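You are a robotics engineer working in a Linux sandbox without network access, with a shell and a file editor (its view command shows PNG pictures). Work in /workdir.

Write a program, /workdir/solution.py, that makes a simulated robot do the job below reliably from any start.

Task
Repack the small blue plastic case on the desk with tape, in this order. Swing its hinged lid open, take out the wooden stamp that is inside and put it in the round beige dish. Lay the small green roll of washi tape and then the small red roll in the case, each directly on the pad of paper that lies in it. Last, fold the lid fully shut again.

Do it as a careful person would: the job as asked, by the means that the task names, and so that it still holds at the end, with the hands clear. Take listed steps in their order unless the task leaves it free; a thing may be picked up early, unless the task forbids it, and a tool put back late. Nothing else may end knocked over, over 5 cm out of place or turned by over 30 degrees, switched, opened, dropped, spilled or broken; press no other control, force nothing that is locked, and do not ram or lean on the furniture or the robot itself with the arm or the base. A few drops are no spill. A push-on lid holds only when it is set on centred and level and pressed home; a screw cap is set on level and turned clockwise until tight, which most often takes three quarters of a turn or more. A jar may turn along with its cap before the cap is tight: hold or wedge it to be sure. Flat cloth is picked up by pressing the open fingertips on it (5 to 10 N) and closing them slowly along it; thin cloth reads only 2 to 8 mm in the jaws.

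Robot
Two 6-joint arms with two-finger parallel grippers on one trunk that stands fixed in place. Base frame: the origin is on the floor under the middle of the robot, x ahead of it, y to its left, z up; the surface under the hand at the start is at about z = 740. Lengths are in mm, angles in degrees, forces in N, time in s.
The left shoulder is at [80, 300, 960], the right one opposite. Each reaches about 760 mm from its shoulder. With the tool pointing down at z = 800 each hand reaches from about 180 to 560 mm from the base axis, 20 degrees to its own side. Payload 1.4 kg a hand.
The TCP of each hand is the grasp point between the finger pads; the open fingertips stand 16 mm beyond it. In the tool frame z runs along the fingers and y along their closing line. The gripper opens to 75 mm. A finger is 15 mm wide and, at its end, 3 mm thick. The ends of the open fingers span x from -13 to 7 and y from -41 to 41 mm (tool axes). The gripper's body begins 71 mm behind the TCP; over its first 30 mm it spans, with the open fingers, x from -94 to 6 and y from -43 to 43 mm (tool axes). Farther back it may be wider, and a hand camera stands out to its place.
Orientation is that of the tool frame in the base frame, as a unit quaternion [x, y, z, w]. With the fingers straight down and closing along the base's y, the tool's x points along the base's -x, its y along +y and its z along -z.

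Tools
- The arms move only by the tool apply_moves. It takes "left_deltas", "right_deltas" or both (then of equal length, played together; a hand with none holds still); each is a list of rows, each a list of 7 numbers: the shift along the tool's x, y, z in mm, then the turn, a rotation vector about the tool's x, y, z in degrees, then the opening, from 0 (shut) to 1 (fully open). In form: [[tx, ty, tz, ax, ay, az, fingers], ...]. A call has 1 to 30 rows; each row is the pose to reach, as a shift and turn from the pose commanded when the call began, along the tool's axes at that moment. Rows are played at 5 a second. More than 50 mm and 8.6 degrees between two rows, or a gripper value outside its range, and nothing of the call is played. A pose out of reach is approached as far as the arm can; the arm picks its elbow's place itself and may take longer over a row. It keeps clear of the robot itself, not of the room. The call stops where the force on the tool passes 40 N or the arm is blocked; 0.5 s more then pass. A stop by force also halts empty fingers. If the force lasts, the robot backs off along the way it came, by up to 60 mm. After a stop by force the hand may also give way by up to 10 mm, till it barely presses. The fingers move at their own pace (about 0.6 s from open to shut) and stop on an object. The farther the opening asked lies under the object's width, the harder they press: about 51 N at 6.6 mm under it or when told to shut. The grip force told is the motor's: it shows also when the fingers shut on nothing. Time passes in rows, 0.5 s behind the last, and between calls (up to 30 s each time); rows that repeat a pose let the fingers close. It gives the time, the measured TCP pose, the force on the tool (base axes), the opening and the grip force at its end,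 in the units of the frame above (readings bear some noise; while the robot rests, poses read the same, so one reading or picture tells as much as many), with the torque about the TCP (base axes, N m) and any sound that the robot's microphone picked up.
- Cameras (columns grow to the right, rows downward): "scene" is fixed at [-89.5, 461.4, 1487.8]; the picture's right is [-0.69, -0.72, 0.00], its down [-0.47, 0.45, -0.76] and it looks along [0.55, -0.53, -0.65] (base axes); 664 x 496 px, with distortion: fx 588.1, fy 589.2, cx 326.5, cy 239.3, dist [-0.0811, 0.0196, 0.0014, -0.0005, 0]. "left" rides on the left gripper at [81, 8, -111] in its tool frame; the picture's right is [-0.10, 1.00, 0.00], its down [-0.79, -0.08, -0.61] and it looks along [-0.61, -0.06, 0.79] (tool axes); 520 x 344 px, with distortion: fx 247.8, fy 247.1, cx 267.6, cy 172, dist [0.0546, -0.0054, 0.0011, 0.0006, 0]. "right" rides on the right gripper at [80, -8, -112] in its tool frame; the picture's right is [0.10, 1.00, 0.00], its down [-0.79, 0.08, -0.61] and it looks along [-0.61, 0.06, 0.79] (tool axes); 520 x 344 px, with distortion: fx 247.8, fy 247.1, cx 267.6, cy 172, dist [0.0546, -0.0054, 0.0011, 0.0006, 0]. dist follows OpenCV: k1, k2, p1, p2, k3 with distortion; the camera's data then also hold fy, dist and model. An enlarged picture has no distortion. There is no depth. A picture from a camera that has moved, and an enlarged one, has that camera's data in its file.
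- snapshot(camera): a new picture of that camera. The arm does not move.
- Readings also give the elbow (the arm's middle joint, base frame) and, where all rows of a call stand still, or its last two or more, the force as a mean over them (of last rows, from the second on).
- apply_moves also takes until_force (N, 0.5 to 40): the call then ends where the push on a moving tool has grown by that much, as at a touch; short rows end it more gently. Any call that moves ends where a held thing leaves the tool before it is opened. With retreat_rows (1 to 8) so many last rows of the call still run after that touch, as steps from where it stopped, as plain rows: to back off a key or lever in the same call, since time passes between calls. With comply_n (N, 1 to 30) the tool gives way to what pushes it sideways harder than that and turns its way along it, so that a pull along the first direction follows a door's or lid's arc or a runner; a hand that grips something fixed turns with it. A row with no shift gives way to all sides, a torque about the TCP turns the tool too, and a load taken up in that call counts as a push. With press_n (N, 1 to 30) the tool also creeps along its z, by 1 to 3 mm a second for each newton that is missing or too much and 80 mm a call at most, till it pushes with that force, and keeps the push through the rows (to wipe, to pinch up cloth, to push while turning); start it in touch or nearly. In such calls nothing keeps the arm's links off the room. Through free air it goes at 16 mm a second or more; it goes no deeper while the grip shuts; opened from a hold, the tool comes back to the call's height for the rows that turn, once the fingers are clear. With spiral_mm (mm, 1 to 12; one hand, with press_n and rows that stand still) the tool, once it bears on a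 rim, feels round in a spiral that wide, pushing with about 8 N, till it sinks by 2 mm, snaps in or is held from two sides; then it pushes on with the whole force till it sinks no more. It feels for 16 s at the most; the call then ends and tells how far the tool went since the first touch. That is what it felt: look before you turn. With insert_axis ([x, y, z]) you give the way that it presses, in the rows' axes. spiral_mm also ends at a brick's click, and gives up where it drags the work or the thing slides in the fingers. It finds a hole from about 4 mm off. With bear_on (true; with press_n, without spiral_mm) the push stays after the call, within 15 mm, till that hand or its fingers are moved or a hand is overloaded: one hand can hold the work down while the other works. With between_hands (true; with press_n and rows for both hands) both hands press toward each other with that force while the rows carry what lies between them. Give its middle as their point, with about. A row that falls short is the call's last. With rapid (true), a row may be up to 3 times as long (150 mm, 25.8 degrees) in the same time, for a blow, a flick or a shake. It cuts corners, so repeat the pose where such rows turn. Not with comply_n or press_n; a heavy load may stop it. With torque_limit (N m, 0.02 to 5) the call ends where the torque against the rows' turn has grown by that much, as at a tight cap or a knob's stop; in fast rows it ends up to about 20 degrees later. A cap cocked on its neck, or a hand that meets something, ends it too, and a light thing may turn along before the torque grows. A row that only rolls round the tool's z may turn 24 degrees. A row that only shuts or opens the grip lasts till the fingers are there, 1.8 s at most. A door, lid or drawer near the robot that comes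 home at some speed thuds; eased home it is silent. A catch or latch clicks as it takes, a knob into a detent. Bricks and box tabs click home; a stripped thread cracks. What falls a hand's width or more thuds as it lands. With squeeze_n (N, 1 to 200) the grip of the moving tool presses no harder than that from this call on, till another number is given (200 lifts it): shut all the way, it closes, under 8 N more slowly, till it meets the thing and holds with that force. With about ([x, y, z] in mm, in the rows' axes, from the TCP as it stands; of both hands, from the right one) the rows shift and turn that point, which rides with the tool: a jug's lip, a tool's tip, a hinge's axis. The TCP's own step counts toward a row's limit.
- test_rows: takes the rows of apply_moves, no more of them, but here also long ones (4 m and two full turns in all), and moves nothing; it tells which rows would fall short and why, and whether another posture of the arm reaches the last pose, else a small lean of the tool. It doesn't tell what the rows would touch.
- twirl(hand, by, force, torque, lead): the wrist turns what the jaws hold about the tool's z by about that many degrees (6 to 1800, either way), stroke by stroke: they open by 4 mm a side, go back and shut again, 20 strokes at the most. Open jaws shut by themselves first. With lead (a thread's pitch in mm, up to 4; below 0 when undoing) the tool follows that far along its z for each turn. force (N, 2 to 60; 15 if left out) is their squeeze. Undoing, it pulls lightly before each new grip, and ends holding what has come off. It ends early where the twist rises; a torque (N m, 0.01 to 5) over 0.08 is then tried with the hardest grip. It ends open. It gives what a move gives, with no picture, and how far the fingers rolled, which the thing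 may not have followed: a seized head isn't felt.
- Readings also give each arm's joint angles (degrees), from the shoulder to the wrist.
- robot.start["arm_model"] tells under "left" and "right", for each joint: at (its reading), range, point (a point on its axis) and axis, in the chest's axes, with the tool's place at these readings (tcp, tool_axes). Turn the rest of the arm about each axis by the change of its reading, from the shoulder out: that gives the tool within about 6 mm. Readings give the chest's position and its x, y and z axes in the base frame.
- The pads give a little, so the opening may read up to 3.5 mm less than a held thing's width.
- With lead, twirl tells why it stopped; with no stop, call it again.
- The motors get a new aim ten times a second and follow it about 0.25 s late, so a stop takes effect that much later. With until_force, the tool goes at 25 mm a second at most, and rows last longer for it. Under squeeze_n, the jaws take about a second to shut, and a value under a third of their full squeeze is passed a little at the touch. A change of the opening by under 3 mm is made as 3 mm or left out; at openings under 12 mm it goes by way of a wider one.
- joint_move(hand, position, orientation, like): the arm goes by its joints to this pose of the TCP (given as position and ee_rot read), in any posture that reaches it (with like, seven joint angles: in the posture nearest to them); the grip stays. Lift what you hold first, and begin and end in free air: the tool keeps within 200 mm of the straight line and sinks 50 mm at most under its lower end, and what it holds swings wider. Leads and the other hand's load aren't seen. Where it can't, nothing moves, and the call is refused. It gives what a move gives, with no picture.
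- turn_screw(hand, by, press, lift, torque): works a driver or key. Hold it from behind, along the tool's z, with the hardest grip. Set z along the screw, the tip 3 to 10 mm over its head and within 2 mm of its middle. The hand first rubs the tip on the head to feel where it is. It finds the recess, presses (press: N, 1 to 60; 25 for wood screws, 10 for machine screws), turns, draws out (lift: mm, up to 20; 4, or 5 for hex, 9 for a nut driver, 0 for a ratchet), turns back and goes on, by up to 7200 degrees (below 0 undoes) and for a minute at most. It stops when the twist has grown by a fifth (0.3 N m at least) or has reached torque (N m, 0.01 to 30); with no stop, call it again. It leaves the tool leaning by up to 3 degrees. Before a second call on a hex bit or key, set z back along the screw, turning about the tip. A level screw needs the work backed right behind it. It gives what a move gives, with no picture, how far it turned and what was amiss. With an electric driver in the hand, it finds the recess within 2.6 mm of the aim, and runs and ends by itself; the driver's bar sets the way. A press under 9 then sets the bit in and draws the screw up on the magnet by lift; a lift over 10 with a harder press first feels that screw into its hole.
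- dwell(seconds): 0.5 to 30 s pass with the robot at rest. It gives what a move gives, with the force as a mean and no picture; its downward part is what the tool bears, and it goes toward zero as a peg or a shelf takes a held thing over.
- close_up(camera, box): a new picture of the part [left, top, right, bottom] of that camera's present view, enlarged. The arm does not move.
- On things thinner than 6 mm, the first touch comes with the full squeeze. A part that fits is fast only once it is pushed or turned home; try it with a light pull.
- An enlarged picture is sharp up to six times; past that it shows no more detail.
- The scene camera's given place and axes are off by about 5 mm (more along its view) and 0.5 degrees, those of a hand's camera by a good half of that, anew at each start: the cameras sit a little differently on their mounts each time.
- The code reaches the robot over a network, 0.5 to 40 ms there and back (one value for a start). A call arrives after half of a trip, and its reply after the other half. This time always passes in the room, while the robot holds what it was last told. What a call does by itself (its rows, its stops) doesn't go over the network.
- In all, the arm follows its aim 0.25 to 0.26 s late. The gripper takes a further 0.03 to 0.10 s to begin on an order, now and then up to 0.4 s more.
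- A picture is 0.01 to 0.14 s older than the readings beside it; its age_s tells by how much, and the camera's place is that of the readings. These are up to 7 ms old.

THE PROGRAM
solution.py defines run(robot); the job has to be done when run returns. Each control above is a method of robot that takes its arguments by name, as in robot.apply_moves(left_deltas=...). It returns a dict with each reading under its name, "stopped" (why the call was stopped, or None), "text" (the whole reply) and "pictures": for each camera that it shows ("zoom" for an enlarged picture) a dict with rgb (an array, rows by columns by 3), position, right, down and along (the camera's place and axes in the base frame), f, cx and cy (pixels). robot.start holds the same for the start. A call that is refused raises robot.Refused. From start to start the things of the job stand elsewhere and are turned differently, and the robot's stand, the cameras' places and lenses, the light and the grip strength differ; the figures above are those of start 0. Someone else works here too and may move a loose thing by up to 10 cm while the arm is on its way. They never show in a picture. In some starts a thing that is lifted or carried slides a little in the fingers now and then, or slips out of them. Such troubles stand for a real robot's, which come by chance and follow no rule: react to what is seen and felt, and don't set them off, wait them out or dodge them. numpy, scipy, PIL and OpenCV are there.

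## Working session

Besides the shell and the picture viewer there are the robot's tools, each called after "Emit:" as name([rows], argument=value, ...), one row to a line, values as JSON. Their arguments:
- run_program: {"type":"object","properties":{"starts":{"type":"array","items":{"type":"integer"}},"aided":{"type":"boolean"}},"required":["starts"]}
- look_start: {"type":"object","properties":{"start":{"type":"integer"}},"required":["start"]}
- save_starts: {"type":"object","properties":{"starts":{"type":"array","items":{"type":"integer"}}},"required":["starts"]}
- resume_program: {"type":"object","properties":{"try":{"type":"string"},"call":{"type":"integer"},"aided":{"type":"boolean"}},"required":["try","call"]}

Start 0 reads:
t: 0.0
left_position: [397.3, 299.4, 885.7]
left_ee_rot: [0.004, 1.0, 0.003, 0.001]
left_force: [-0.6, -0.6, -0.1]
left_moment: [0.03, -0.04, 0.0]
left_width: 75.0
left_grip_force: 0.0
left_joint angles: [0.3, 26.7, 0.0, 93.2, 60.1, 90.4, -0.2]
left_elbow: [198.8, 299.0, 1195.9]
right_position: [397.9, -302.5, 884.5]
right_ee_rot: [-0.001, 1.0, -0.003, 0.002]
right_force: [-0.5, -0.5, 0.0]
right_moment: [0.02, 0.0, 0.06]
right_width: 75.0
right_grip_force: 0.0
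right_joint angles: [-0.3, 26.7, 0.0, 93.3, 59.7, 90.3, -0.3]
right_elbow: [199.1, -301.1, 1196.0]
chest position: [-0.1, 0.0, 960.0]
chest axes: [[1.0, 0.0, 0.0], [0.0, 1.0, 0.0], [0.0, 0.0, 1.0]]
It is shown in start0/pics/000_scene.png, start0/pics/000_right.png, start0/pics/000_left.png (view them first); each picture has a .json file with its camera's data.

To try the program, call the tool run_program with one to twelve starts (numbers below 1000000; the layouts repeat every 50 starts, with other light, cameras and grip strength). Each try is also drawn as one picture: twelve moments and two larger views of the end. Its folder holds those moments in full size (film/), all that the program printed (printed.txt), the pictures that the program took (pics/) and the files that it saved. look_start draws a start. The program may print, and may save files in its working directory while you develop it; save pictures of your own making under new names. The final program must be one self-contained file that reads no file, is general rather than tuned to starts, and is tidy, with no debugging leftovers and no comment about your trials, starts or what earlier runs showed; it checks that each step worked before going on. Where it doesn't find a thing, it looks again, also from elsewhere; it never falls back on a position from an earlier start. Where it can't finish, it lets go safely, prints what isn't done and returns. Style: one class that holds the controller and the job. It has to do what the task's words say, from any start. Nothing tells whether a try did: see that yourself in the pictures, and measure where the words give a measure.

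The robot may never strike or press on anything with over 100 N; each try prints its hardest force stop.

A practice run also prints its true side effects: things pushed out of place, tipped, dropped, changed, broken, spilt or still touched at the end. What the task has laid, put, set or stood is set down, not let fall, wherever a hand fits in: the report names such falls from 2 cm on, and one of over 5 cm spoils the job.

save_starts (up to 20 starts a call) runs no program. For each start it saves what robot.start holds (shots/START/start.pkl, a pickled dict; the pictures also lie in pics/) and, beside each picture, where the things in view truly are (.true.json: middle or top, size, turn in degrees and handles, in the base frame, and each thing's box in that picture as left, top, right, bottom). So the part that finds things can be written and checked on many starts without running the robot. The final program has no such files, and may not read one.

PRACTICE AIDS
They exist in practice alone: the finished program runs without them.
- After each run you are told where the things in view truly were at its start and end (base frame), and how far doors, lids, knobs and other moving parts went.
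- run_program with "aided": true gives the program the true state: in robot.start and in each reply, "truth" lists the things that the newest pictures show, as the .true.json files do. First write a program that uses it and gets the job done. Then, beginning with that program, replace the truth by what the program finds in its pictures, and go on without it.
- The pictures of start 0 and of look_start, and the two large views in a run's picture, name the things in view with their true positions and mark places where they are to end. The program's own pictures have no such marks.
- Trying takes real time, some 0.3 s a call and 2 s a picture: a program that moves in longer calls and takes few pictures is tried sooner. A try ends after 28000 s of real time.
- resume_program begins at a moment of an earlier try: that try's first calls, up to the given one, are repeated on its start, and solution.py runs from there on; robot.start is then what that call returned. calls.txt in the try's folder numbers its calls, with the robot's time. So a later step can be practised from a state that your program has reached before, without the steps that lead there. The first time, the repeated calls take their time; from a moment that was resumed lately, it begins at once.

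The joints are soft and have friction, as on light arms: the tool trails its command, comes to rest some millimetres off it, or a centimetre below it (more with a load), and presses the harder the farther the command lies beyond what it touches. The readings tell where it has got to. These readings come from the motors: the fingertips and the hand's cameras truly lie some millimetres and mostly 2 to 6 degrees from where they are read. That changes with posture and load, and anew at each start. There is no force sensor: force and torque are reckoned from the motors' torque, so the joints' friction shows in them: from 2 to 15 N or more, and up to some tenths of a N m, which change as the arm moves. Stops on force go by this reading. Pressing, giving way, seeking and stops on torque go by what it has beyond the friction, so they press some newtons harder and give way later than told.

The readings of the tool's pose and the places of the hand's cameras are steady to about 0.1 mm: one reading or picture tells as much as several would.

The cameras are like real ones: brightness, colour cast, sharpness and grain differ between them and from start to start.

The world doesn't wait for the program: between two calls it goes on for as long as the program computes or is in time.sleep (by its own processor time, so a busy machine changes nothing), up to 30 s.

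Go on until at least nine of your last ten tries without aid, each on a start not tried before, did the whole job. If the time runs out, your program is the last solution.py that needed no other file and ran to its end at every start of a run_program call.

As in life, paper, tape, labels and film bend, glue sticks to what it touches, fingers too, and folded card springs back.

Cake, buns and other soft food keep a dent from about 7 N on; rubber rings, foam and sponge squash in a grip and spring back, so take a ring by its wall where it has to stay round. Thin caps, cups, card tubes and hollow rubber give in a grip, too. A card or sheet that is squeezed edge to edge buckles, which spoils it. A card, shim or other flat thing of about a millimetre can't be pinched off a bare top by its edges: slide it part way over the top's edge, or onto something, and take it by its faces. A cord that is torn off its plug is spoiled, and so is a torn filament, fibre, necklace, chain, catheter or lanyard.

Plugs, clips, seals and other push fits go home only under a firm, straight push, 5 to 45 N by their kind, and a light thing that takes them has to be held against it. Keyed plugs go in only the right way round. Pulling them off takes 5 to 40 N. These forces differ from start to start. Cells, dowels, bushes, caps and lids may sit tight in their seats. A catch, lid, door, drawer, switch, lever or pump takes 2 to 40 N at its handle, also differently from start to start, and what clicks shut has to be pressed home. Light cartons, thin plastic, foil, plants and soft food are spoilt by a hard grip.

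```bash
cd /workdir; ls -laR . | head -50; cat start0/pics/*.json; nproc; free -g; python3 -c "import cv2, numpy, scipy; print(cv2.__version__, numpy.__version__, scipy.__version__)"; pip list 2>/dev/null
```

```text
.:
total 16
drwxr-xr-x  4 agent agent 4096 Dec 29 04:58 .
drwxr-xr-x 22 root  root  4096 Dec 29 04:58 ..
drwxr-xr-x  2 agent agent 4096 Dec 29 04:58 pics
drwxr-xr-x  3 agent agent 4096 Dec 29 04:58 start0

./pics:
total 8
drwxr-xr-x 2 agent agent 4096 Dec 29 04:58 .
drwxr-xr-x 4 agent agent 4096 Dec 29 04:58 ..

./start0:
total 12
drwxr-xr-x 3 agent agent 4096 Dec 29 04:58 .
drwxr-xr-x 4 agent agent 4096 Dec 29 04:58 ..
drwxr-xr-x 2 agent agent 4096 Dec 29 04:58 pics

./start0/pics:
total 984
drwxr-xr-x 2 agent agent   4096 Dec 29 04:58 .
drwxr-xr-x 3 agent agent   4096 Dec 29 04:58 ..
-rw-r--r-- 1 agent agent    272 Jan  1  1970 000_left.json
-rw-r--r-- 1 agent agent 245928 Jan  1  1970 000_left.png
-rw-r--r-- 1 agent agent    273 Jan  1  1970 000_right.json
-rw-r--r-- 1 agent agent 248783 Jan  1  1970 000_right.png
-rw-r--r-- 1 agent agent    276 Jan  1  1970 000_scene.json
-rw-r--r-- 1 agent agent 484783 Jan  1  1970 000_scene.png
{"position": [314.9, 307.5, 996.3], "right": [0.108, 0.9942, 0.0047], "down": [0.7855, -0.0882, 0.6125], "along": [0.6094, -0.0624, -0.7904], "f": 247.8, "cx": 267.6, "cy": 172.0, "fy": 247.1, "dist": [0.0546, -0.0054, 0.0011, 0.0006, 0], "model": "radial", "age_s": 0.09}{"position": [316.0, -310.9, 996.0], "right": [-0.0972, 0.9952, -0.007], "down": [0.7853, 0.081, 0.6138], "along": [0.6114, 0.0542, -0.7895], "f": 247.8, "cx": 267.6, "cy": 172.0, "fy": 247.1, "dist": [0.0546, -0.0054, 0.0011, 0.0006, 0], "model": "radial", "age_s": 0.092}{"position": [-89.5, 461.4, 1487.8], "right": [-0.6946, -0.7194, 0.0], "down": [-0.4666, 0.4505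, -0.7611], "along": [0.5476, -0.5287, -0.6486], "f": 588.1, "cx": 326.5, "cy": 239.3, "fy": 589.2, "dist": [-0.0811, 0.0196, 0.0014, -0.0005, 0], "model": "radial", "age_s": 0.091}2
               total        used        free      shared  buff/cache   available
Mem:               3           0           3           0           0           3
Swap:              0           0           0
4.12.0 2.3.5 1.16.1
```

View /workdir/start0/pics/000_scene.png

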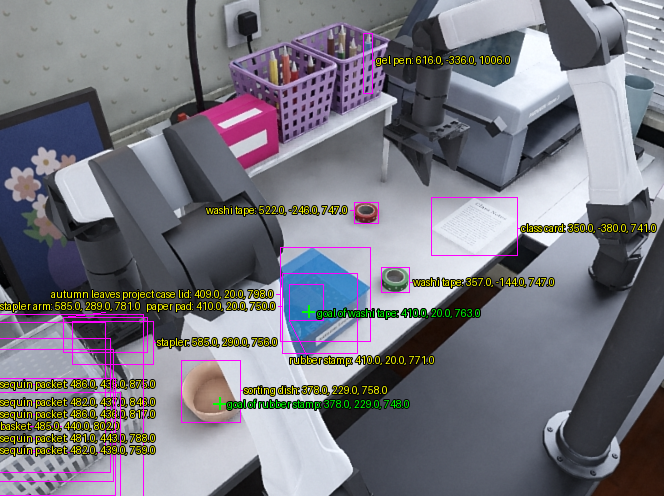

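View /workdir/start0/pics/000_right.png

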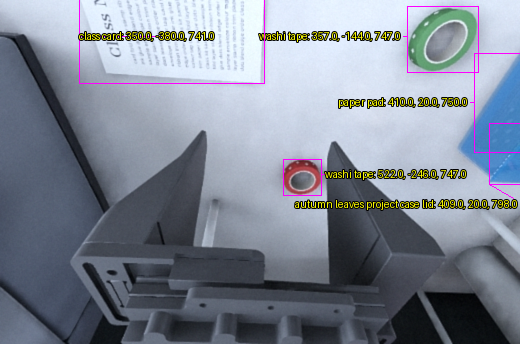

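View /workdir/start0/pics/000_left.png

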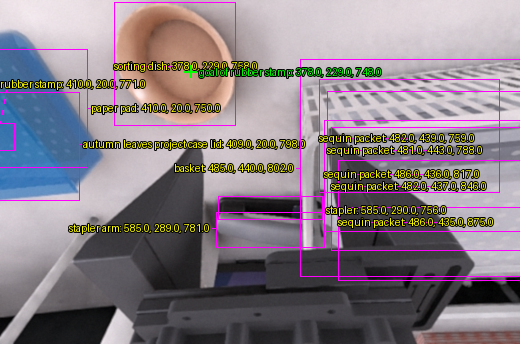

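Emit:
save_starts(starts=[0,1,2,3,4,5,6,7,8,9,10,11,12,13,14,15,16,17,18,19])

```text
shots/0: start.pkl, pics/000_scene.true.json, pics/000_right.true.json, pics/000_left.true.json
shots/1: start.pkl, pics/000_scene.true.json, pics/000_right.true.json, pics/000_left.true.json
shots/2: start.pkl, pics/000_scene.true.json, pics/000_right.true.json, pics/000_left.true.json
shots/3: start.pkl, pics/000_scene.true.json, pics/000_right.true.json, pics/000_left.true.json
shots/4: start.pkl, pics/000_scene.true.json, pics/000_right.true.json, pics/000_left.true.json
shots/5: start.pkl, pics/000_scene.true.json, pics/000_right.true.json, pics/000_left.true.json
shots/6: start.pkl, pics/000_scene.true.json, pics/000_right.true.json, pics/000_left.true.json
shots/7: start.pkl, pics/000_scene.true.json, pics/000_right.true.json, pics/000_left.true.json
shots/8: start.pkl, pics/000_scene.true.json, pics/000_right.true.json, pics/000_left.true.json
shots/9: start.pkl, pics/000_scene.true.json, pics/000_right.true.json, pics/000_left.true.json
shots/10: start.pkl, pics/000_scene.true.json, pics/000_right.true.json, pics/000_left.true.json
shots/11: start.pkl, pics/000_scene.true.json, pics/000_right.true.json, pics/000_left.true.json
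shots/12: start.pkl, pics/000_scene.true.json, pics/000_right.true.json, pics/000_left.true.json
shots/13: start.pkl, pics/000_scene.true.json, pics/000_right.true.json, pics/000_left.true.json
shots/14: start.pkl, pics/000_scene.true.json, pics/000_right.true.json, pics/000_left.true.json
shots/15: start.pkl, pics/000_scene.true.json, pics/000_right.true.json, pics/000_left.true.json
shots/16: start.pkl, pics/000_scene.true.json, pics/000_right.true.json, pics/000_left.true.json
shots/17: start.pkl, pics/000_scene.true.json, pics/000_right.true.json, pics/000_left.true.json
shots/18: start.pkl, pics/000_scene.true.json, pics/000_right.true.json, pics/000_left.true.json
shots/19: start.pkl, pics/000_scene.true.json, pics/000_right.true.json, pics/000_left.true.json
```

```bash
cd /workdir; ls shots/0 shots/0/pics; cat shots/0/pics/000_scene.true.json; python3 -c "
import pickle
d=pickle.load(open('shots/0/start.pkl','rb'))
for k,v in d.items():
    if k=='pictures':
        for c,p in v.items(): print(c,{a:(b if a!='rgb' else b.shape) for a,b in p.items()})
    else: print(k,':',v)
"
```

```text
shots/0:
pics
start.pkl

shots/0/pics:
000_left.json
000_left.png
000_left.true.json
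000_right.json
000_right.png
000_right.true.json
000_scene.json
000_scene.png
000_scene.true.json
{"time_s": 0.0, "things": [{"name": "autumn leaves project case lid", "centre": [409.0, 20.0, 798.0], "handles": [[334.0, 20.0, 798.0]], "moves": "turns", "axis": [0.0, 1.0, 0.0], "pivot": [482.0, 20.0, 797.0], "now": -0.0, "shut_open": [0.0, 170.0], "box": [280, 247, 370, 341]}, {"name": "rubber stamp", "centre": [410.0, 20.0, 771.0], "size": [50.0, 36.0, 30.0], "yaw": -180.0, "tilt": 0, "foot_top_z": [756.0, 786.0], "box": [289, 284, 323, 320]}, {"name": "sorting dish", "centre": [378.0, 229.0, 758.0], "size": [96.0, 94.0, 36.0], "yaw": -152.0, "tilt": 0, "foot_top_z": [740.0, 776.0], "box": [181, 360, 240, 422]}, {"name": "washi tape", "centre": [357.0, -144.0, 747.0], "size": [48.0, 48.0, 15.0], "yaw": 161.0, "tilt": 0, "foot_top_z": [740.0, 755.0], "box": [381, 267, 409, 292]}, {"name": "paper pad", "centre": [410.0, 20.0, 750.0], "size": [130.0, 110.0, 12.0], "yaw": -90.0, "tilt": 0, "foot_top_z": [744.0, 756.0], "box": [282, 273, 357, 353]}, {"name": "washi tape", "centre": [522.0, -246.0, 747.0], "size": [48.0, 48.0, 15.0], "yaw": 97.0, "tilt": 0, "foot_top_z": [740.0, 755.0], "box": [354, 202, 378, 223]}, {"name": "sequin packet", "centre": [486.0, 435.0, 875.0], "size": [118.0, 168.0, 29.0], "yaw": 179.0, "tilt": 0, "foot_top_z": [861.0, 890.0], "box": [-20, 322, 105, 452]}, {"name": "sequin packet", "centre": [482.0, 437.0, 846.0], "size": [118.0, 168.0, 29.0], "yaw": 180.0, "tilt": 0, "foot_top_z": [832.0, 861.0], "box": [-20, 338, 110, 472]}, {"name": "class card", "centre": [350.0, -380.0, 741.0], "size": [105.0, 148.0, 2.0], "yaw": -180.0, "tilt": 0, "foot_top_z": [740.0, 742.0], "box": [431, 197, 517, 255]}, {"name": "sequin packet", "centre": [486.0, 436.0,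 817.0], "size": [118.0, 168.0, 29.0], "yaw": 178.0, "tilt": 0, "foot_top_z": [803.0, 832.0], "box": [-20, 349, 113, 481]}, {"name": "basket", "centre": [485.0, 440.0, 802.0], "size": [230.0, 170.0, 125.0], "yaw": -90.0, "tilt": 0, "foot_top_z": [740.0, 865.0], "box": [-20, 314, 143, 502]}, {"name": "sequin packet", "centre": [481.0, 443.0, 788.0], "size": [118.0, 168.0, 29.0], "yaw": -179.0, "tilt": 0, "foot_top_z": [774.0, 803.0], "box": [-20, 378, 115, 495]}, {"name": "sequin packet", "centre": [482.0, 439.0, 759.0], "size": [118.0, 168.0, 29.0], "yaw": -178.0, "tilt": 0, "foot_top_z": [745.0, 774.0], "box": [-19, 392, 120, 501]}, {"name": "stapler arm", "centre": [585.0, 289.0, 781.0], "handles": [[592.0, 329.0, 796.0]], "moves": "turns", "axis": [-0.98, 0.17, 0.0], "pivot": [575.0, 232.0, 764.0], "now": -0.0, "shut_open": [0.0, 9.0], "box": [63, 317, 147, 352]}, {"name": "stapler", "centre": [585.0, 290.0, 756.0], "size": [150.0, 38.0, 32.0], "yaw": -100.0, "tilt": 0, "foot_top_z": [740.0, 772.0], "box": [72, 321, 153, 364]}, {"name": "gel pen", "centre": [616.0, -336.0, 1006.0], "size": [13.0, 13.0, 122.0], "yaw": -177.0, "tilt": 0, "foot_top_z": [945.0, 1067.0], "box": [363, 33, 372, 93]}]}stopped : None
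text : t: 0.0
left_position: [397.3, 299.4, 885.7]
left_ee_rot: [0.004, 1.0, 0.003, 0.001]
left_force: [-0.6, -0.6, -0.1]
left_moment: [0.03, -0.04, 0.0]
left_width: 75.0
left_grip_force: 0.0
left_joint angles: [0.3, 26.7, 0.0, 93.2, 60.1, 90.4, -0.2]
left_elbow: [198.8, 299.0, 1195.9]
right_position: [397.9, -302.5, 884.5]
right_ee_rot: [-0.001, 1.0, -0.003, 0.002]
right_force: [-0.5, -0.5, 0.0]
right_moment: [0.02, 0.0, 0.06]
right_width: 75.0
right_grip_force: 0.0
right_joint angles: [-0.3, 26.7, 0.0, 93.3, 59.7, 90.3, -0.3]
right_elbow: [199.1, -301.1, 1196.0]
chest position: [-0.1, 0.0, 960.0]
chest axes: [[1.0, 0.0, 0.0], [0.0, 1.0, 0.0], [0.0, 0.0, 1.0]]
t : 0.0
left_position : [397.3, 299.4, 885.7]
left_ee_rot : [0.004, 1.0, 0.003, 0.001]
left_force : [-0.6, -0.6, -0.1]
left_moment : [0.03, -0.04, 0.0]
left_width : 75.0
left_grip_force : 0.0
left_joint angles : [0.3, 26.7, 0.0, 93.2, 60.1, 90.4, -0.2]
left_elbow : [198.8, 299.0, 1195.9]
right_position : [397.9, -302.5, 884.5]
right_ee_rot : [-0.001, 1.0, -0.003, 0.002]
right_force : [-0.5, -0.5, 0.0]
right_moment : [0.02, 0.0, 0.06]
right_width : 75.0
right_grip_force : 0.0
right_joint angles : [-0.3, 26.7, 0.0, 93.3, 59.7, 90.3, -0.3]
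right_elbow : [199.1, -301.1, 1196.0]
chest position : [-0.1, 0.0, 960.0]
chest axes : [[1.0, 0.0, 0.0], [0.0, 1.0, 0.0], [0.0, 0.0, 1.0]]
scene {'position': array([ -89.5,  461.4, 1487.8]), 'right': array([-0.6946, -0.7194,  0.    ]), 'down': array([-0.4666,  0.4505, -0.7611]), 'along': array([ 0.5476, -0.5287, -0.6486]), 'f': 588.1, 'cx': 326.5, 'cy': 239.3, 'fy': 589.2, 'dist': array([-0.0811,  0.0196,  0.0014, -0.0005,  0.    ]), 'model': 'radial', 'age_s': 0.091, 'rgb': (496, 664, 3)}
right {'position': array([ 316. , -310.9,  996. ]), 'right': array([-0.0972,  0.9952, -0.007 ]), 'down': array([0.7853, 0.081 , 0.6138]), 'along': array([ 0.6114,  0.0542, -0.7895]), 'f': 247.8, 'cx': 267.6, 'cy': 172.0, 'fy': 247.1, 'dist': array([ 0.0546, -0.0054,  0.0011,  0.0006,  0.    ]), 'model': 'radial', 'age_s': 0.092, 'rgb': (344, 520, 3)}
left {'position': array([314.9, 307.5, 996.3]), 'right': array([0.108 , 0.9942, 0.0047]), 'down': array([ 0.7855, -0.0882,  0.6125]), 'along': array([ 0.6094, -0.0624, -0.7904]), 'f': 247.8, 'cx': 267.6, 'cy': 172.0, 'fy': 247.1, 'dist': array([ 0.0546, -0.0054,  0.0011,  0.0006,  0.    ]), 'model': 'radial', 'age_s': 0.09, 'rgb': (344, 520, 3)}
arm_model : {'left': {'at': [0.31, 26.68, 0.0, 93.16, 60.06, 90.37, -0.22], 'range': [[-148.0, 173.0], [-88.0, 118.0], [0.0, 0.0], [2.0, 175.0], [-88.0, 88.0], [2.0, 178.0], [-118.0, 118.0]], 'point': [[60.0, 300.0, -40.9], [80.0, 299.9, 0.0], [80.0, 299.9, 0.0], [198.5, 299.2, 235.9], [440.9, 297.9, 166.0], [480.5, 297.7, 92.1], [441.1, 298.1, 56.7]], 'axis': [[0.0, 0.0, -1.0], [0.0055, 1.0, 0.0], [0.0, 0.0, 0.0], [0.0055, 1.0, 0.0], [0.0055, 1.0, 0.0], [1.0, -0.0055, 0.0017], [-0.0018, -0.0065, 1.0]], 'slides': [False, False, False, False, False, False, False], 'tcp': [397.3, 299.4, -74.4], 'tool_axes':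 [[-1.0, 0.0094, -0.0017], [0.0094, 0.9999, 0.0065], [0.0018, 0.0065, -1.0]]}, 'right': {'at': [-0.26, 26.73, 0.0, 93.35, 59.71, 90.29, -0.31], 'range': [[-148.0, 173.0], [-88.0, 118.0], [0.0, 0.0], [2.0, 175.0], [-88.0, 88.0], [2.0, 178.0], [-118.0, 118.0]], 'point': [[60.0, -300.0, -40.9], [80.0, -300.1, 0.0], [80.0, -300.1, 0.0], [198.7, -300.6, 235.8], [440.8, -301.7, 164.9], [480.6, -301.9, 91.1], [441.2, -301.9, 55.6]], 'axis': [[0.0, 0.0, 1.0], [0.0045, 1.0, 0.0], [0.0, 0.0, 0.0], [0.0045, 1.0, 0.0], [0.0045, 1.0, 0.0], [-1.0, 0.0045, -0.0038], [0.0038, -0.0051, -1.0]], 'slides': [False, False, False, False, False, False, False], 'tcp': [397.7, -302.6, -75.5], 'tool_axes': [[-1.0, -0.001, -0.0038], [-0.001, 1.0, -0.0051], [0.0038, -0.0051, -1.0]]}}
```

Emit:
save_starts(starts=[20,21,22,23,24,25,26,27,28,29])

```text
shots/20: start.pkl, pics/000_scene.true.json, pics/000_right.true.json, pics/000_left.true.json
shots/21: start.pkl, pics/000_scene.true.json, pics/000_right.true.json, pics/000_left.true.json
shots/22: start.pkl, pics/000_scene.true.json, pics/000_right.true.json, pics/000_left.true.json
shots/23: start.pkl, pics/000_scene.true.json, pics/000_right.true.json, pics/000_left.true.json
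shots/24: start.pkl, pics/000_scene.true.json, pics/000_right.true.json, pics/000_left.true.json
shots/25: start.pkl, pics/000_scene.true.json, pics/000_right.true.json, pics/000_left.true.json
shots/26: start.pkl, pics/000_scene.true.json, pics/000_right.true.json, pics/000_left.true.json
shots/27: start.pkl, pics/000_scene.true.json, pics/000_right.true.json, pics/000_left.true.json
shots/28: start.pkl, pics/000_scene.true.json, pics/000_right.true.json, pics/000_left.true.json
shots/29: start.pkl, pics/000_scene.true.json, pics/000_right.true.json, pics/000_left.true.json
```

```bash
cd /workdir; mkdir -p tools view; cat > tools/summ.py <<'E'
import json,pickle,sys,numpy as np
for s in range(30):
    d=pickle.load(open(f'shots/{s}/start.pkl','rb'))
    T={}
    for c in ['scene','left','right']:
        for t in json.load(open(f'shots/{s}/pics/000_{c}.true.json'))['things']:
            T[(t['name'],tuple(t['centre']))]=t
    print('--',s,'cam',d['pictures']['scene']['position'],d['pictures']['scene']['rgb'].shape,d['pictures']['left']['rgb'].shape,'L',d['left_position'],'chest',d['chest position'])
    for (n,c),t in T.items():
        if 'lid' in n: print('   lid',c,'h',t['handles'],'ax',t['axis'],'piv',t['pivot'],t['shut_open'])
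        elif any(k in n for k in['stamp','dish','washi','pad']): print('  ',n,c,t['size'],t['yaw'])
    print('    others',sorted(set(n for n,c in T if not any(k in n for k in['lid','stamp','dish','washi','pad']))))
E
python3 tools/summ.py | head -130
```

```text
-- 0 cam [ -89.5  461.4 1487.8] (496, 664, 3) (344, 520, 3) L [397.3, 299.4, 885.7] chest [-0.1, 0.0, 960.0]
   lid (409.0, 20.0, 798.0) h [[334.0, 20.0, 798.0]] ax [0.0, 1.0, 0.0] piv [482.0, 20.0, 797.0] [0.0, 170.0]
   rubber stamp (410.0, 20.0, 771.0) [50.0, 36.0, 30.0] -180.0
   sorting dish (378.0, 229.0, 758.0) [96.0, 94.0, 36.0] -152.0
   washi tape (357.0, -144.0, 747.0) [48.0, 48.0, 15.0] 161.0
   paper pad (410.0, 20.0, 750.0) [130.0, 110.0, 12.0] -90.0
   washi tape (522.0, -246.0, 747.0) [48.0, 48.0, 15.0] 97.0
    others ['basket', 'class card', 'gel pen', 'sequin packet', 'stapler', 'stapler arm']
-- 1 cam [ 306.3  697.8 1905.9] (496, 664, 3) (344, 520, 3) L [397.4, 302.9, 885.6] chest [0.1, 0.1, 960.1]
   lid (459.0, 20.0, 798.0) h [[384.0, 20.0, 798.0]] ax [0.0, 1.0, 0.0] piv [532.0, 20.0, 797.0] [0.0, 170.0]
   rubber stamp (460.0, 20.0, 771.0) [50.0, 36.0, 30.0] -180.0
   sorting dish (430.0, 244.0, 758.0) [96.0, 94.0, 36.0] -64.0
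   washi tape (390.0, -263.0, 747.0) [48.0, 48.0, 15.0] -9.0
   paper pad (460.0, 20.0, 750.0) [130.0, 110.0, 12.0] -90.0
   washi tape (535.0, -223.0, 747.0) [48.0, 48.0, 15.0] 105.0
    others ['basket', 'class card', 'coloured pencil', 'sequin packet', 'stapler', 'stapler arm']
-- 2 cam [ 631.9 -467.  1583.3] (496, 664, 3) (344, 520, 3) L [393.6, 302.6, 892.3] chest [-0.1, -0.0, 960.0]
   lid (409.0, 20.0, 798.0) h [[334.0, 20.0, 798.0]] ax [0.0, 1.0, 0.0] piv [482.0, 20.0, 797.0] [0.0, 170.0]
   rubber stamp (410.0, 20.0, 771.0) [50.0, 36.0, 30.0] -180.0
   sorting dish (441.0, 186.0, 758.0) [96.0, 94.0, 36.0] -174.0
   washi tape (310.0, -273.0, 747.0) [48.0, 48.0, 15.0] -173.0
   paper pad (410.0, 20.0, 750.0) [130.0, 110.0, 12.0] -90.0
   washi tape (461.0, -116.0, 747.0) [48.0, 48.0, 15.0] -127.0
    others ['basket', 'class card', 'coloured pencil', 'sequin packet', 'stapler', 'stapler arm']
-- 3 cam [ 739.   346.4 1580.7] (496, 664, 3) (344, 520, 3) L [396.7, 297.6, 884.4] chest [-0.1, -0.0, 959.9]
   lid (459.0, 20.0, 798.0) h [[384.0, 20.0, 798.0]] ax [0.0, 1.0, 0.0] piv [532.0, 20.0, 797.0] [0.0, 170.0]
   rubber stamp (460.0, 20.0, 771.0) [50.0, 36.0, 30.0] -180.0
   sorting dish (399.0, 187.0, 758.0) [96.0, 94.0, 36.0] 163.0
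   washi tape (410.0, -233.0, 747.0) [48.0, 48.0, 15.0] -90.0
   paper pad (460.0, 20.0, 750.0) [130.0, 110.0, 12.0] -90.0
   washi tape (489.0, -167.0, 747.0) [48.0, 48.0, 15.0] 136.0
    others ['basket', 'class card', 'coloured pencil', 'sequin packet', 'stapler', 'stapler arm']
-- 4 cam [ 599.   631.  1490.7] (496, 664, 3) (344, 520, 3) L [397.5, 303.1, 885.5] chest [0.0, 0.1, 960.0]
   lid (509.0, -30.0, 798.0) h [[434.0, -30.0, 798.0]] ax [0.0, 1.0, 0.0] piv [582.0, -30.0, 797.0] [0.0, 170.0]
   rubber stamp (510.0, -30.0, 771.0) [50.0, 36.0, 30.0] -180.0
   sorting dish (519.0, 133.0, 758.0) [96.0, 94.0, 36.0] -82.0
   washi tape (473.0, -273.0, 747.0) [48.0, 48.0, 15.0] 95.0
   paper pad (510.0, -30.0, 750.0) [130.0, 110.0, 12.0] -90.0
   washi tape (569.0, -393.0, 747.0) [48.0, 48.0, 15.0] -101.0
    others ['basket', 'class card', 'project case', 'sequin packet', 'stapler', 'stapler arm']
-- 5 cam [ 768.7  421.3 1541.4] (496, 664, 3) (344, 520, 3) L [396.1, 299.2, 886.6] chest [-0.0, 0.0, 960.1]
   lid (459.0, 70.0, 798.0) h [[384.0, 70.0, 798.0]] ax [0.0, 1.0, 0.0] piv [532.0, 70.0, 797.0] [0.0, 170.0]
   rubber stamp (460.0, 70.0, 771.0) [50.0, 36.0, 30.0] -180.0
   sorting dish (371.0, 240.0, 758.0) [96.0, 94.0, 36.0] -163.0
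   washi tape (425.0, -75.0, 747.0) [48.0, 48.0, 15.0] -23.0
   paper pad (460.0, 70.0, 750.0) [130.0, 110.0, 12.0] -90.0
   washi tape (360.0, -185.0, 747.0) [48.0, 48.0, 15.0] 107.0
    others ['basket', 'class card', 'coloured pencil', 'project case', 'sequin packet', 'stapler arm']
-- 6 cam [ 796.   463.1 1548. ] (496, 664, 3) (344, 520, 3) L [397.4, 302.8, 885.7] chest [-0.1, -0.1, 959.9]
   lid (509.0, -30.0, 798.0) h [[434.0, -30.0, 798.0]] ax [0.0, 1.0, 0.0] piv [582.0, -30.0, 797.0] [0.0, 170.0]
   rubber stamp (510.0, -30.0, 771.0) [50.0, 36.0, 30.0] -180.0
   sorting dish (467.0, 132.0, 758.0) [96.0, 94.0, 36.0] -53.0
   washi tape (554.0, -206.0, 747.0) [48.0, 48.0, 15.0] -138.0
   paper pad (510.0, -30.0, 750.0) [130.0, 110.0, 12.0] -90.0
   washi tape (410.0, -269.0, 747.0) [48.0, 48.0, 15.0] 28.0
    others ['basket', 'class card', 'project case', 'sequin packet', 'stapler', 'stapler arm']
-- 7 cam [ 614.4  631.5 1556.8] (496, 664, 3) (344, 520, 3) L [397.7, 299.6, 885.7] chest [0.1, -0.1, 960.0]
   lid (459.0, -30.0, 798.0) h [[384.0, -30.0, 798.0]] ax [0.0, 1.0, 0.0] piv [532.0, -30.0, 797.0] [0.0, 170.0]
   rubber stamp (460.0, -30.0, 771.0) [50.0, 36.0, 30.0] -180.0
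   sorting dish (366.0, 309.0, 758.0) [96.0, 94.0, 36.0] -75.0
   washi tape (420.0, -322.0, 747.0) [48.0, 48.0, 15.0] -137.0
   paper pad (460.0, -30.0, 750.0) [130.0, 110.0, 12.0] -90.0
   washi tape (562.0, -321.0, 747.0) [48.0, 48.0, 15.0] 113.0
    others ['basket', 'class card', 'gel pen', 'sequin packet', 'stapler', 'stapler arm']
-- 8 cam [-442.1 -618.  1683.9] (496, 664, 3) (344, 520, 3) L [397.8, 299.1, 885.0] chest [0.2, 0.2, 960.1]
   lid (459.0, -30.0, 798.0) h [[384.0, -30.0, 798.0]] ax [0.0, 1.0, 0.0] piv [532.0, -30.0, 797.0] [0.0, 170.0]
   rubber stamp (460.0, -30.0, 771.0) [50.0, 36.0, 30.0] -180.0
   sorting dish (429.0, 189.0, 758.0) [96.0, 94.0, 36.0] -147.0
   washi tape (423.0, -254.0, 747.0) [48.0, 48.0, 15.0] 168.0
   paper pad (460.0, -30.0, 750.0) [130.0, 110.0, 12.0] -90.0
   washi tape (523.0, -411.0, 747.0) [48.0, 48.0, 15.0] -169.0
    others ['basket', 'class card', 'gel pen', 'sequin packet', 'stapler', 'stapler arm']
-- 9 cam [ 121.2   57.4 1749.6] (496, 664, 3) (344, 520, 3) L [392.9, 296.6, 887.8] chest [0.0, 0.1, 959.9]
   lid (459.0, 70.0, 798.0) h [[384.0, 70.0, 798.0]] ax [0.0, 1.0, 0.0] piv [532.0, 70.0, 797.0] [0.0, 170.0]
   rubber stamp (460.0, 70.0, 771.0) [50.0, 36.0, 30.0] -180.0
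   sorting dish (397.0, 280.0, 758.0) [96.0, 94.0, 36.0] -35.0
   washi tape (510.0, -100.0, 747.0) [48.0, 48.0, 15.0] 38.0
   paper pad (460.0, 70.0, 750.0) [130.0, 110.0, 12.0] -90.0
   washi tape (416.0, -107.0, 747.0) [48.0, 48.0, 15.0] -38.0
    others ['basket', 'class card', 'coloured pencil', 'project case', 'sequin packet', 'stapler arm']
-- 10 cam [ 731.6  595.1 1438. ] (496, 664, 3) (344, 520, 3) L [397.7, 300.5, 885.1] chest [0.0, -0.0, 959.9]
   lid (459.0, 20.0, 798.0) h [[384.0, 20.0, 798.0]] ax [0.0, 1.0, 0.0] piv [532.0, 20.0, 797.0] [0.0, 170.0]
   rubber stamp (460.0, 20.0, 771.0) [50.0, 36.0, 30.0] -180.0
   sorting dish (425.0, 198.0, 758.0) [96.0, 94.0, 36.0] -2.0
   washi tape (474.0, -142.0, 747.0) [48.0, 48.0, 15.0] 107.0
   paper pad (460.0, 20.0, 750.0) [130.0, 110.0, 12.0] -90.0
   washi tape (509.0, -316.0, 747.0) [48.0, 48.0, 15.0] 71.0
    others ['basket', 'class card', 'coloured pencil', 'sequin packet', 'stapler', 'stapler arm']
-- 11 cam [ 731.4  523.5 1533.9] (496, 664, 3) (344, 520, 3) L [398.7, 302.0, 885.7] chest [-0.1, -0.2, 960.1]
   lid (459.0, 20.0, 798.0) h [[384.0, 20.0, 798.0]] ax [0.0, 1.0, 0.0] piv [532.0, 20.0, 797.0] [0.0, 170.0]
   rubber stamp (460.0, 20.0, 771.0) [50.0, 36.0, 30.0] -180.0
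   sorting dish (439.0, 201.0, 758.0) [96.0, 94.0, 36.0] -173.0
   washi tape (420.0, -260.0, 747.0) [48.0, 48.0, 15.0] 124.0
   paper pad (460.0, 20.0, 750.0) [130.0, 110.0, 12.0] -90.0
   washi tape (564.0, -263.0, 747.0) [48.0, 48.0, 15.0] 62.0
    others ['basket', 'class card', 'coloured pencil', 'sequin packet', 'stapler', 'stapler arm']
-- 12 cam [ 744.9  794.9 1831. ] (496, 664, 3) (344, 520, 3) L [397.8, 297.9, 886.2] chest [0.2, 0.2, 959.9]
   lid (459.0, 70.0, 798.0) h [[384.0, 70.0, 798.0]] ax [0.0, 1.0, 0.0] piv [532.0, 70.0, 797.0] [0.0, 170.0]
   rubber stamp (460.0, 70.0, 771.0) [50.0, 36.0, 30.0] -180.0
   sorting dish (510.0, 279.0, 758.0) [96.0, 94.0, 36.0] 161.0
   washi tape (440.0, -172.0, 747.0) [48.0, 48.0, 15.0] -99.0
   paper pad (460.0, 70.0, 750.0) [130.0, 110.0, 12.0] -90.0
   washi tape (522.0, -296.0, 747.0) [48.0, 48.0, 15.0] -87.0
    others ['basket', 'class card', 'coloured pencil', 'sequin packet', 'stapler arm']
-- 13 cam [ 741.7  406.4 1615.4] (496, 664, 3) (344, 520, 3) L [396.6, 301.1, 885.2] chest [-0.1, -0.1, 960.0]
   lid (459.0, 20.0, 798.0) h [[384.0, 20.0, 798.0]] ax [0.0, 1.0, 0.0] piv [532.0, 20.0, 797.0] [0.0, 170.0]
   rubber stamp (460.0, 20.0, 771.0) [50.0, 36.0, 30.0] -180.0
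   sorting dish (445.0, 194.0, 758.0) [96.0, 94.0, 36.0] 31.0
   washi tape (417.0, -184.0, 747.0) [48.0, 48.0, 15.0] 164.0
   paper pad (460.0, 20.0, 750.0) [130.0, 110.0, 12.0] -90.0
   washi tape (496.0, -359.0, 747.0) [48.0, 48.0, 15.0] -106.0
    others ['basket', 'class card', 'coloured pencil', 'sequin packet', 'stapler', 'stapler arm']
-- 14 cam [ 720.6  375.3 1613.1] (496, 664, 3) (344, 520, 3) L [398.4, 300.3, 886.1] chest [-0.0, 0.0, 960.0]
   lid (459.0, 20.0, 798.0) h [[384.0, 20.0, 798.0]] ax [0.0, 1.0, 0.0] piv [532.0, 20.0, 797.0] [0.0, 170.0]
   rubber stamp (460.0, 20.0, 771.0) [50.0, 36.0, 30.0] -180.0
   sorting dish (468.0, 213.0, 758.0) [96.0, 94.0, 36.0] 120.0
   washi tape (346.0, -214.0, 747.0) [48.0, 48.0, 15.0] -94.0
   paper pad (460.0, 20.0, 750.0) [130.0, 110.0, 12.0] -90.0
   washi tape (516.0, -193.0, 747.0) [48.0, 48.0, 15.0] -42.0
    others ['basket', 'class card', 'coloured pencil', 'sequin packet', 'stapler', 'stapler arm']
-- 15 cam [ 690.7  551.7 1426.8] (496, 664, 3) (344, 520, 3) L [398.1, 301.0, 886.2] chest [-0.0, 0.1, 959.8]
   lid (409.0, 20.0, 798.0) h [[334.0, 20.0, 798.0]] ax [0.0, 1.0, 0.0] piv [482.0, 20.0, 797.0] [0.0, 170.0]
   rubber stamp (410.0, 20.0, 771.0) [50.0, 36.0, 30.0] -180.0
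   sorting dish (418.0, 209.0, 758.0) [96.0, 94.0, 36.0] -1.0
   washi tape (298.0, -228.0, 747.0) [48.0, 48.0, 15.0] 104.0
   paper pad (410.0, 20.0, 750.0) [130.0, 110.0, 12.0] -90.0
   washi tape (431.0, -190.0, 747.0) [48.0, 48.0, 15.0] 169.0
    others ['basket', 'class card', 'coloured pencil', 'sequin packet', 'stapler', 'stapler arm']
-- 16 cam [ 773.7  686.8 1846.2] (496, 664, 3) (344, 520, 3) L [396.8, 303.1, 885.5] chest [0.1, 0.2, 960.0]
   lid (459.0, -30.0, 798.0) h [[384.0, -30.0, 798.0]] ax [0.0, 1.0, 0.0] piv [532.0, -30.0, 797.0] [0.0, 170.0]Exception ignored on flushing sys.stdout:
BrokenPipeError: [Errno 32] Broken pipe
```

```bash
cd /workdir; cat > tools/mont.py <<'E'
import pickle,cv2,numpy as np,sys
ims=[]
for s in map(int,sys.argv[2:]):
    d=pickle.load(open(f'shots/{s}/start.pkl','rb'))
    im=cv2.resize(d['pictures']['scene']['rgb'][:,:,::-1].copy(),(664,496))
    cv2.putText(im,str(s),(5,25),0,1,(0,0,255),2)
    ims.append(im)
rows=[np.hstack(ims[i:i+3]) for i in range(0,len(ims),3)]
cv2.imwrite(sys.argv[1],np.vstack(rows))
E
python3 tools/mont.py view/m.png 0 1 2 3 4 5 6 7 8
```

```text
(no output)
```

View /workdir/view/m.png

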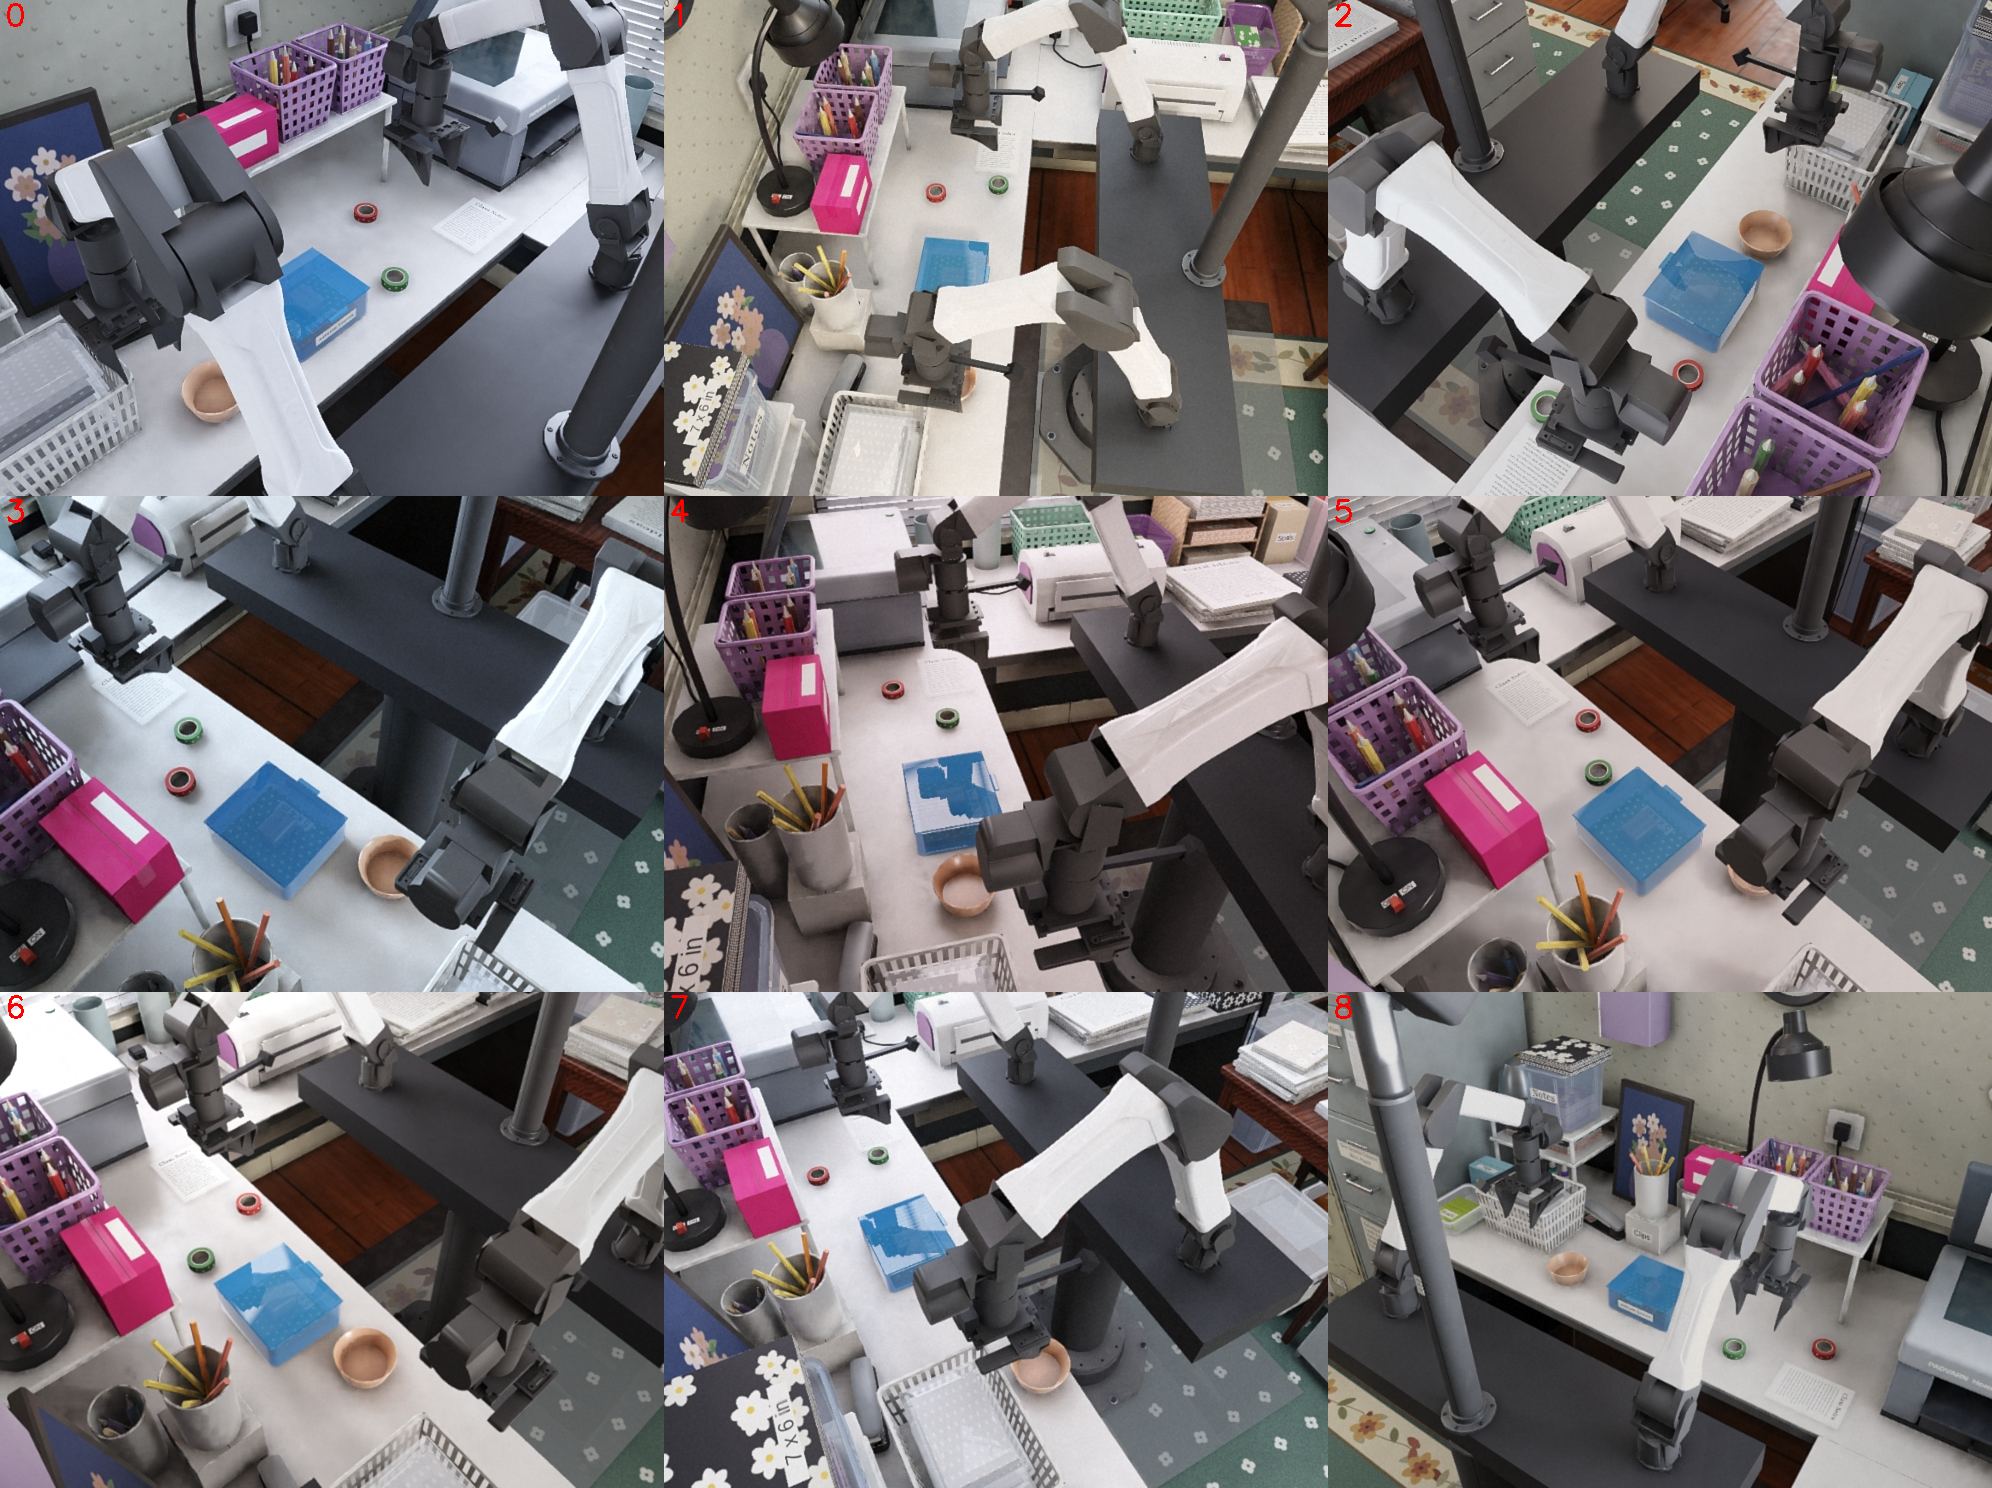

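```bash
cd /workdir; cat > tools/summ.py <<'E'
import json,pickle,sys,numpy as np
for s in range(30):
    d=pickle.load(open(f'shots/{s}/start.pkl','rb'))
    T={}
    for c in ['scene','left','right']:
        for t in json.load(open(f'shots/{s}/pics/000_{c}.true.json'))['things']:
            T[(t['name'],tuple(t['centre']))]=t
    o=f"{s} cam{d['pictures']['scene']['position'].round().astype(int)} f{d['pictures']['scene']['f']:.0f} hf{d['pictures']['left']['f']:.0f}"
    for (n,c),t in T.items():
        if 'lid' in n and 'autumn' in n: o+=f" lid{c[:2]} ax{t['axis'][:2]}"
        elif 'dish' in n: o+=f" dish{c[:2]}"
        elif 'washi' in n: o+=f" w{c[:2]}"
        elif 'stamp' in n: o+=f" st{t['yaw']}"
        elif n in('basket','stapler','class card','project case'): o+=f" {n[:4]}{c[:2]}"
    print(o.replace('.0',''))
E
python3 tools/summ.py;python3 tools/mont.py view/m.png 9 12 16 17 18 19 20 21 22
```

```text
0 cam[ -90  461 1488] f588 hf248 lid(409, 20) ax[0, 1] st-180 dish(378, 229) w(357, -144) w(522, -246) clas(350, -380) bask(485, 440) stap(585, 290)
1 cam[ 306  698 1906] f628 hf248 lid(459, 20) ax[0, 1] st-180 dish(430, 244) w(390, -263) w(535, -223) clas(400, -380) bask(535, 440) stap(635, 290)
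2 cam[ 632 -467 1583] f592 hf248 lid(409, 20) ax[0, 1] st-180 dish(441, 186) w(310, -273) w(461, -116) clas(350, -380) bask(485, 440) stap(585, 290)
3 cam[ 739  346 1581] f605 hf248 lid(459, 20) ax[0, 1] st-180 dish(399, 187) w(410, -233) w(489, -167) clas(400, -380) bask(535, 440) stap(635, 290)
4 cam[ 599  631 1491] f585 hf248 lid(509, -30) ax[0, 1] st-180 dish(519, 133) w(473, -273) w(569, -393) clas(450, -430) bask(585, 390) proj(510, -30) stap(685, 240)
5 cam[ 769  421 1541] f564 hf248 lid(459, 70) ax[0, 1] st-180 dish(371, 240) w(425, -75) w(360, -185) clas(400, -330) bask(535, 490) proj(460, 70)
6 cam[ 796  463 1548] f597 hf248 lid(509, -30) ax[0, 1] st-180 dish(467, 132) w(554, -206) w(410, -269) clas(450, -430) bask(585, 390) proj(510, -30) stap(685, 240)
7 cam[ 614  632 1557] f540 hf248 lid(459, -30) ax[0, 1] st-180 dish(366, 309) w(420, -322) w(562, -321) bask(535, 390) clas(400, -430) stap(635, 240)
8 cam[-442 -618 1684] f628 hf248 lid(459, -30) ax[0, 1] st-180 dish(429, 189) w(423, -254) w(523, -411) bask(535, 390) clas(400, -430) stap(635, 240)
9 cam[ 121   57 1750] f606 hf248 lid(459, 70) ax[0, 1] st-180 dish(397, 280) w(510, -100) w(416, -107) clas(400, -330) bask(535, 490) proj(460, 70)
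10 cam[ 732  595 1438] f580 hf248 lid(459, 20) ax[0, 1] st-180 dish(425, 198) w(474, -142) w(509, -316) clas(400, -380) bask(535, 440) stap(635, 290)
11 cam[ 731  524 1534] f594 hf248 lid(459, 20) ax[0, 1] st-180 dish(439, 201) w(420, -260) w(564, -263) clas(400, -380) bask(535, 440) stap(635, 290)
12 cam[ 745  795 1831] f628 hf248 lid(459, 70) ax[0, 1] st-180 dish(510, 279) w(440, -172) w(522, -296) clas(400, -330) bask(535, 490)
13 cam[ 742  406 1615] f547 hf248 lid(459, 20) ax[0, 1] st-180 dish(445, 194) w(417, -184) w(496, -359) clas(400, -380) bask(535, 440) stap(635, 290)
14 cam[ 721  375 1613] f551 hf248 lid(459, 20) ax[0, 1] st-180 dish(468, 213) w(346, -214) w(516, -193) clas(400, -380) bask(535, 440) stap(635, 290)
15 cam[ 691  552 1427] f530 hf248 lid(409, 20) ax[0, 1] st-180 dish(418, 209) w(298, -228) w(431, -190) clas(350, -380) bask(485, 440) stap(585, 290)
16 cam[ 774  687 1846] f628 hf248 lid(459, -30) ax[0, 1] st-180 dish(476, 162) w(412, -244) w(445, -324) bask(535, 390) clas(400, -430) stap(635, 240)
17 cam[ 724  521 1547] f596 hf248 lid(459, -30) ax[0, 1] st-180 dish(427, 137) w(484, -169) w(541, -400) bask(535, 390) clas(400, -430) stap(635, 240)
18 cam[ 536  518 1630] f552 hf248 lid(459, 70) ax[0, 1] st-180 dish(485, 274) w(433, -56) w(555, -144) clas(400, -330) bask(535, 490)
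19 cam[ 734  372 1592] f572 hf248 lid(509, 20) ax[0, 1] st-180 dish(478, 200) w(470, -187) w(618, -183) clas(450, -380) bask(585, 440) stap(685, 290) proj(510, 20)
20 cam[ 766  536 1542] f603 hf248 lid(509, 20) ax[0, 1] st-180 dish(427, 200) w(449, -121) w(621, -308) clas(450, -380) bask(585, 440) stap(685, 290) proj(510, 20)
21 cam[ 670  821 1756] f628 hf248 lid(459, -30) ax[0, 1] st-180 dish(445, 192) w(410, -317) w(535, -160) clas(400, -430) bask(535, 390) stap(635, 240)
22 cam[ 630  410 1627] f602 hf248 lid(459, 20) ax[0, 1] st-180 dish(443, 200) w(375, -256) w(496, -120) clas(400, -380) bask(535, 440) stap(635, 290)
23 cam[-345 -663 1582] f628 hf248 lid(409, 20) ax[0, 1] st-180 dish(344, 201) w(428, -149) w(413, -232) clas(350, -380) bask(485, 440) stap(585, 290)
24 cam[ 661  969 2266] f628 hf248 lid(509, 20) ax[0, 1] st-180 dish(422, 351) w(438, -132) w(515, -234) clas(450, -380) bask(585, 440) stap(685, 290) proj(510, 20)
25 cam[ 769  394 1568] f556 hf248 lid(459, 20) ax[0, 1] st-180 dish(424, 233) w(396, -175) w(556, -230) clas(400, -380) bask(535, 440) stap(635, 290)
26 cam[ 479  817 1822] f628 hf248 lid(459, -30) ax[0, 1] st-180 dish(368, 204) w(491, -215) w(528, -305) bask(535, 390) clas(400, -430) stap(635, 240)
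27 cam[ 728  467 1608] f534 hf248 lid(509, 70) ax[0, 1] st-180 dish(454, 287) w(446, -75) w(494, -169) clas(450, -330) bask(585, 490) proj(510, 70)
28 cam[ 428  520 1662] f502 hf248 lid(459, 70) ax[0, 1] st-180 dish(376, 291) w(506, -93) w(531, -295) clas(400, -330) bask(535, 490) proj(460, 70)
29 cam[ 664  585 1441] f523 hf248 lid(459, 20) ax[0, 1] st-180 dish(475, 209) w(346, -229) w(524, -220) clas(400, -380) bask(535, 440) stap(635, 290)
```

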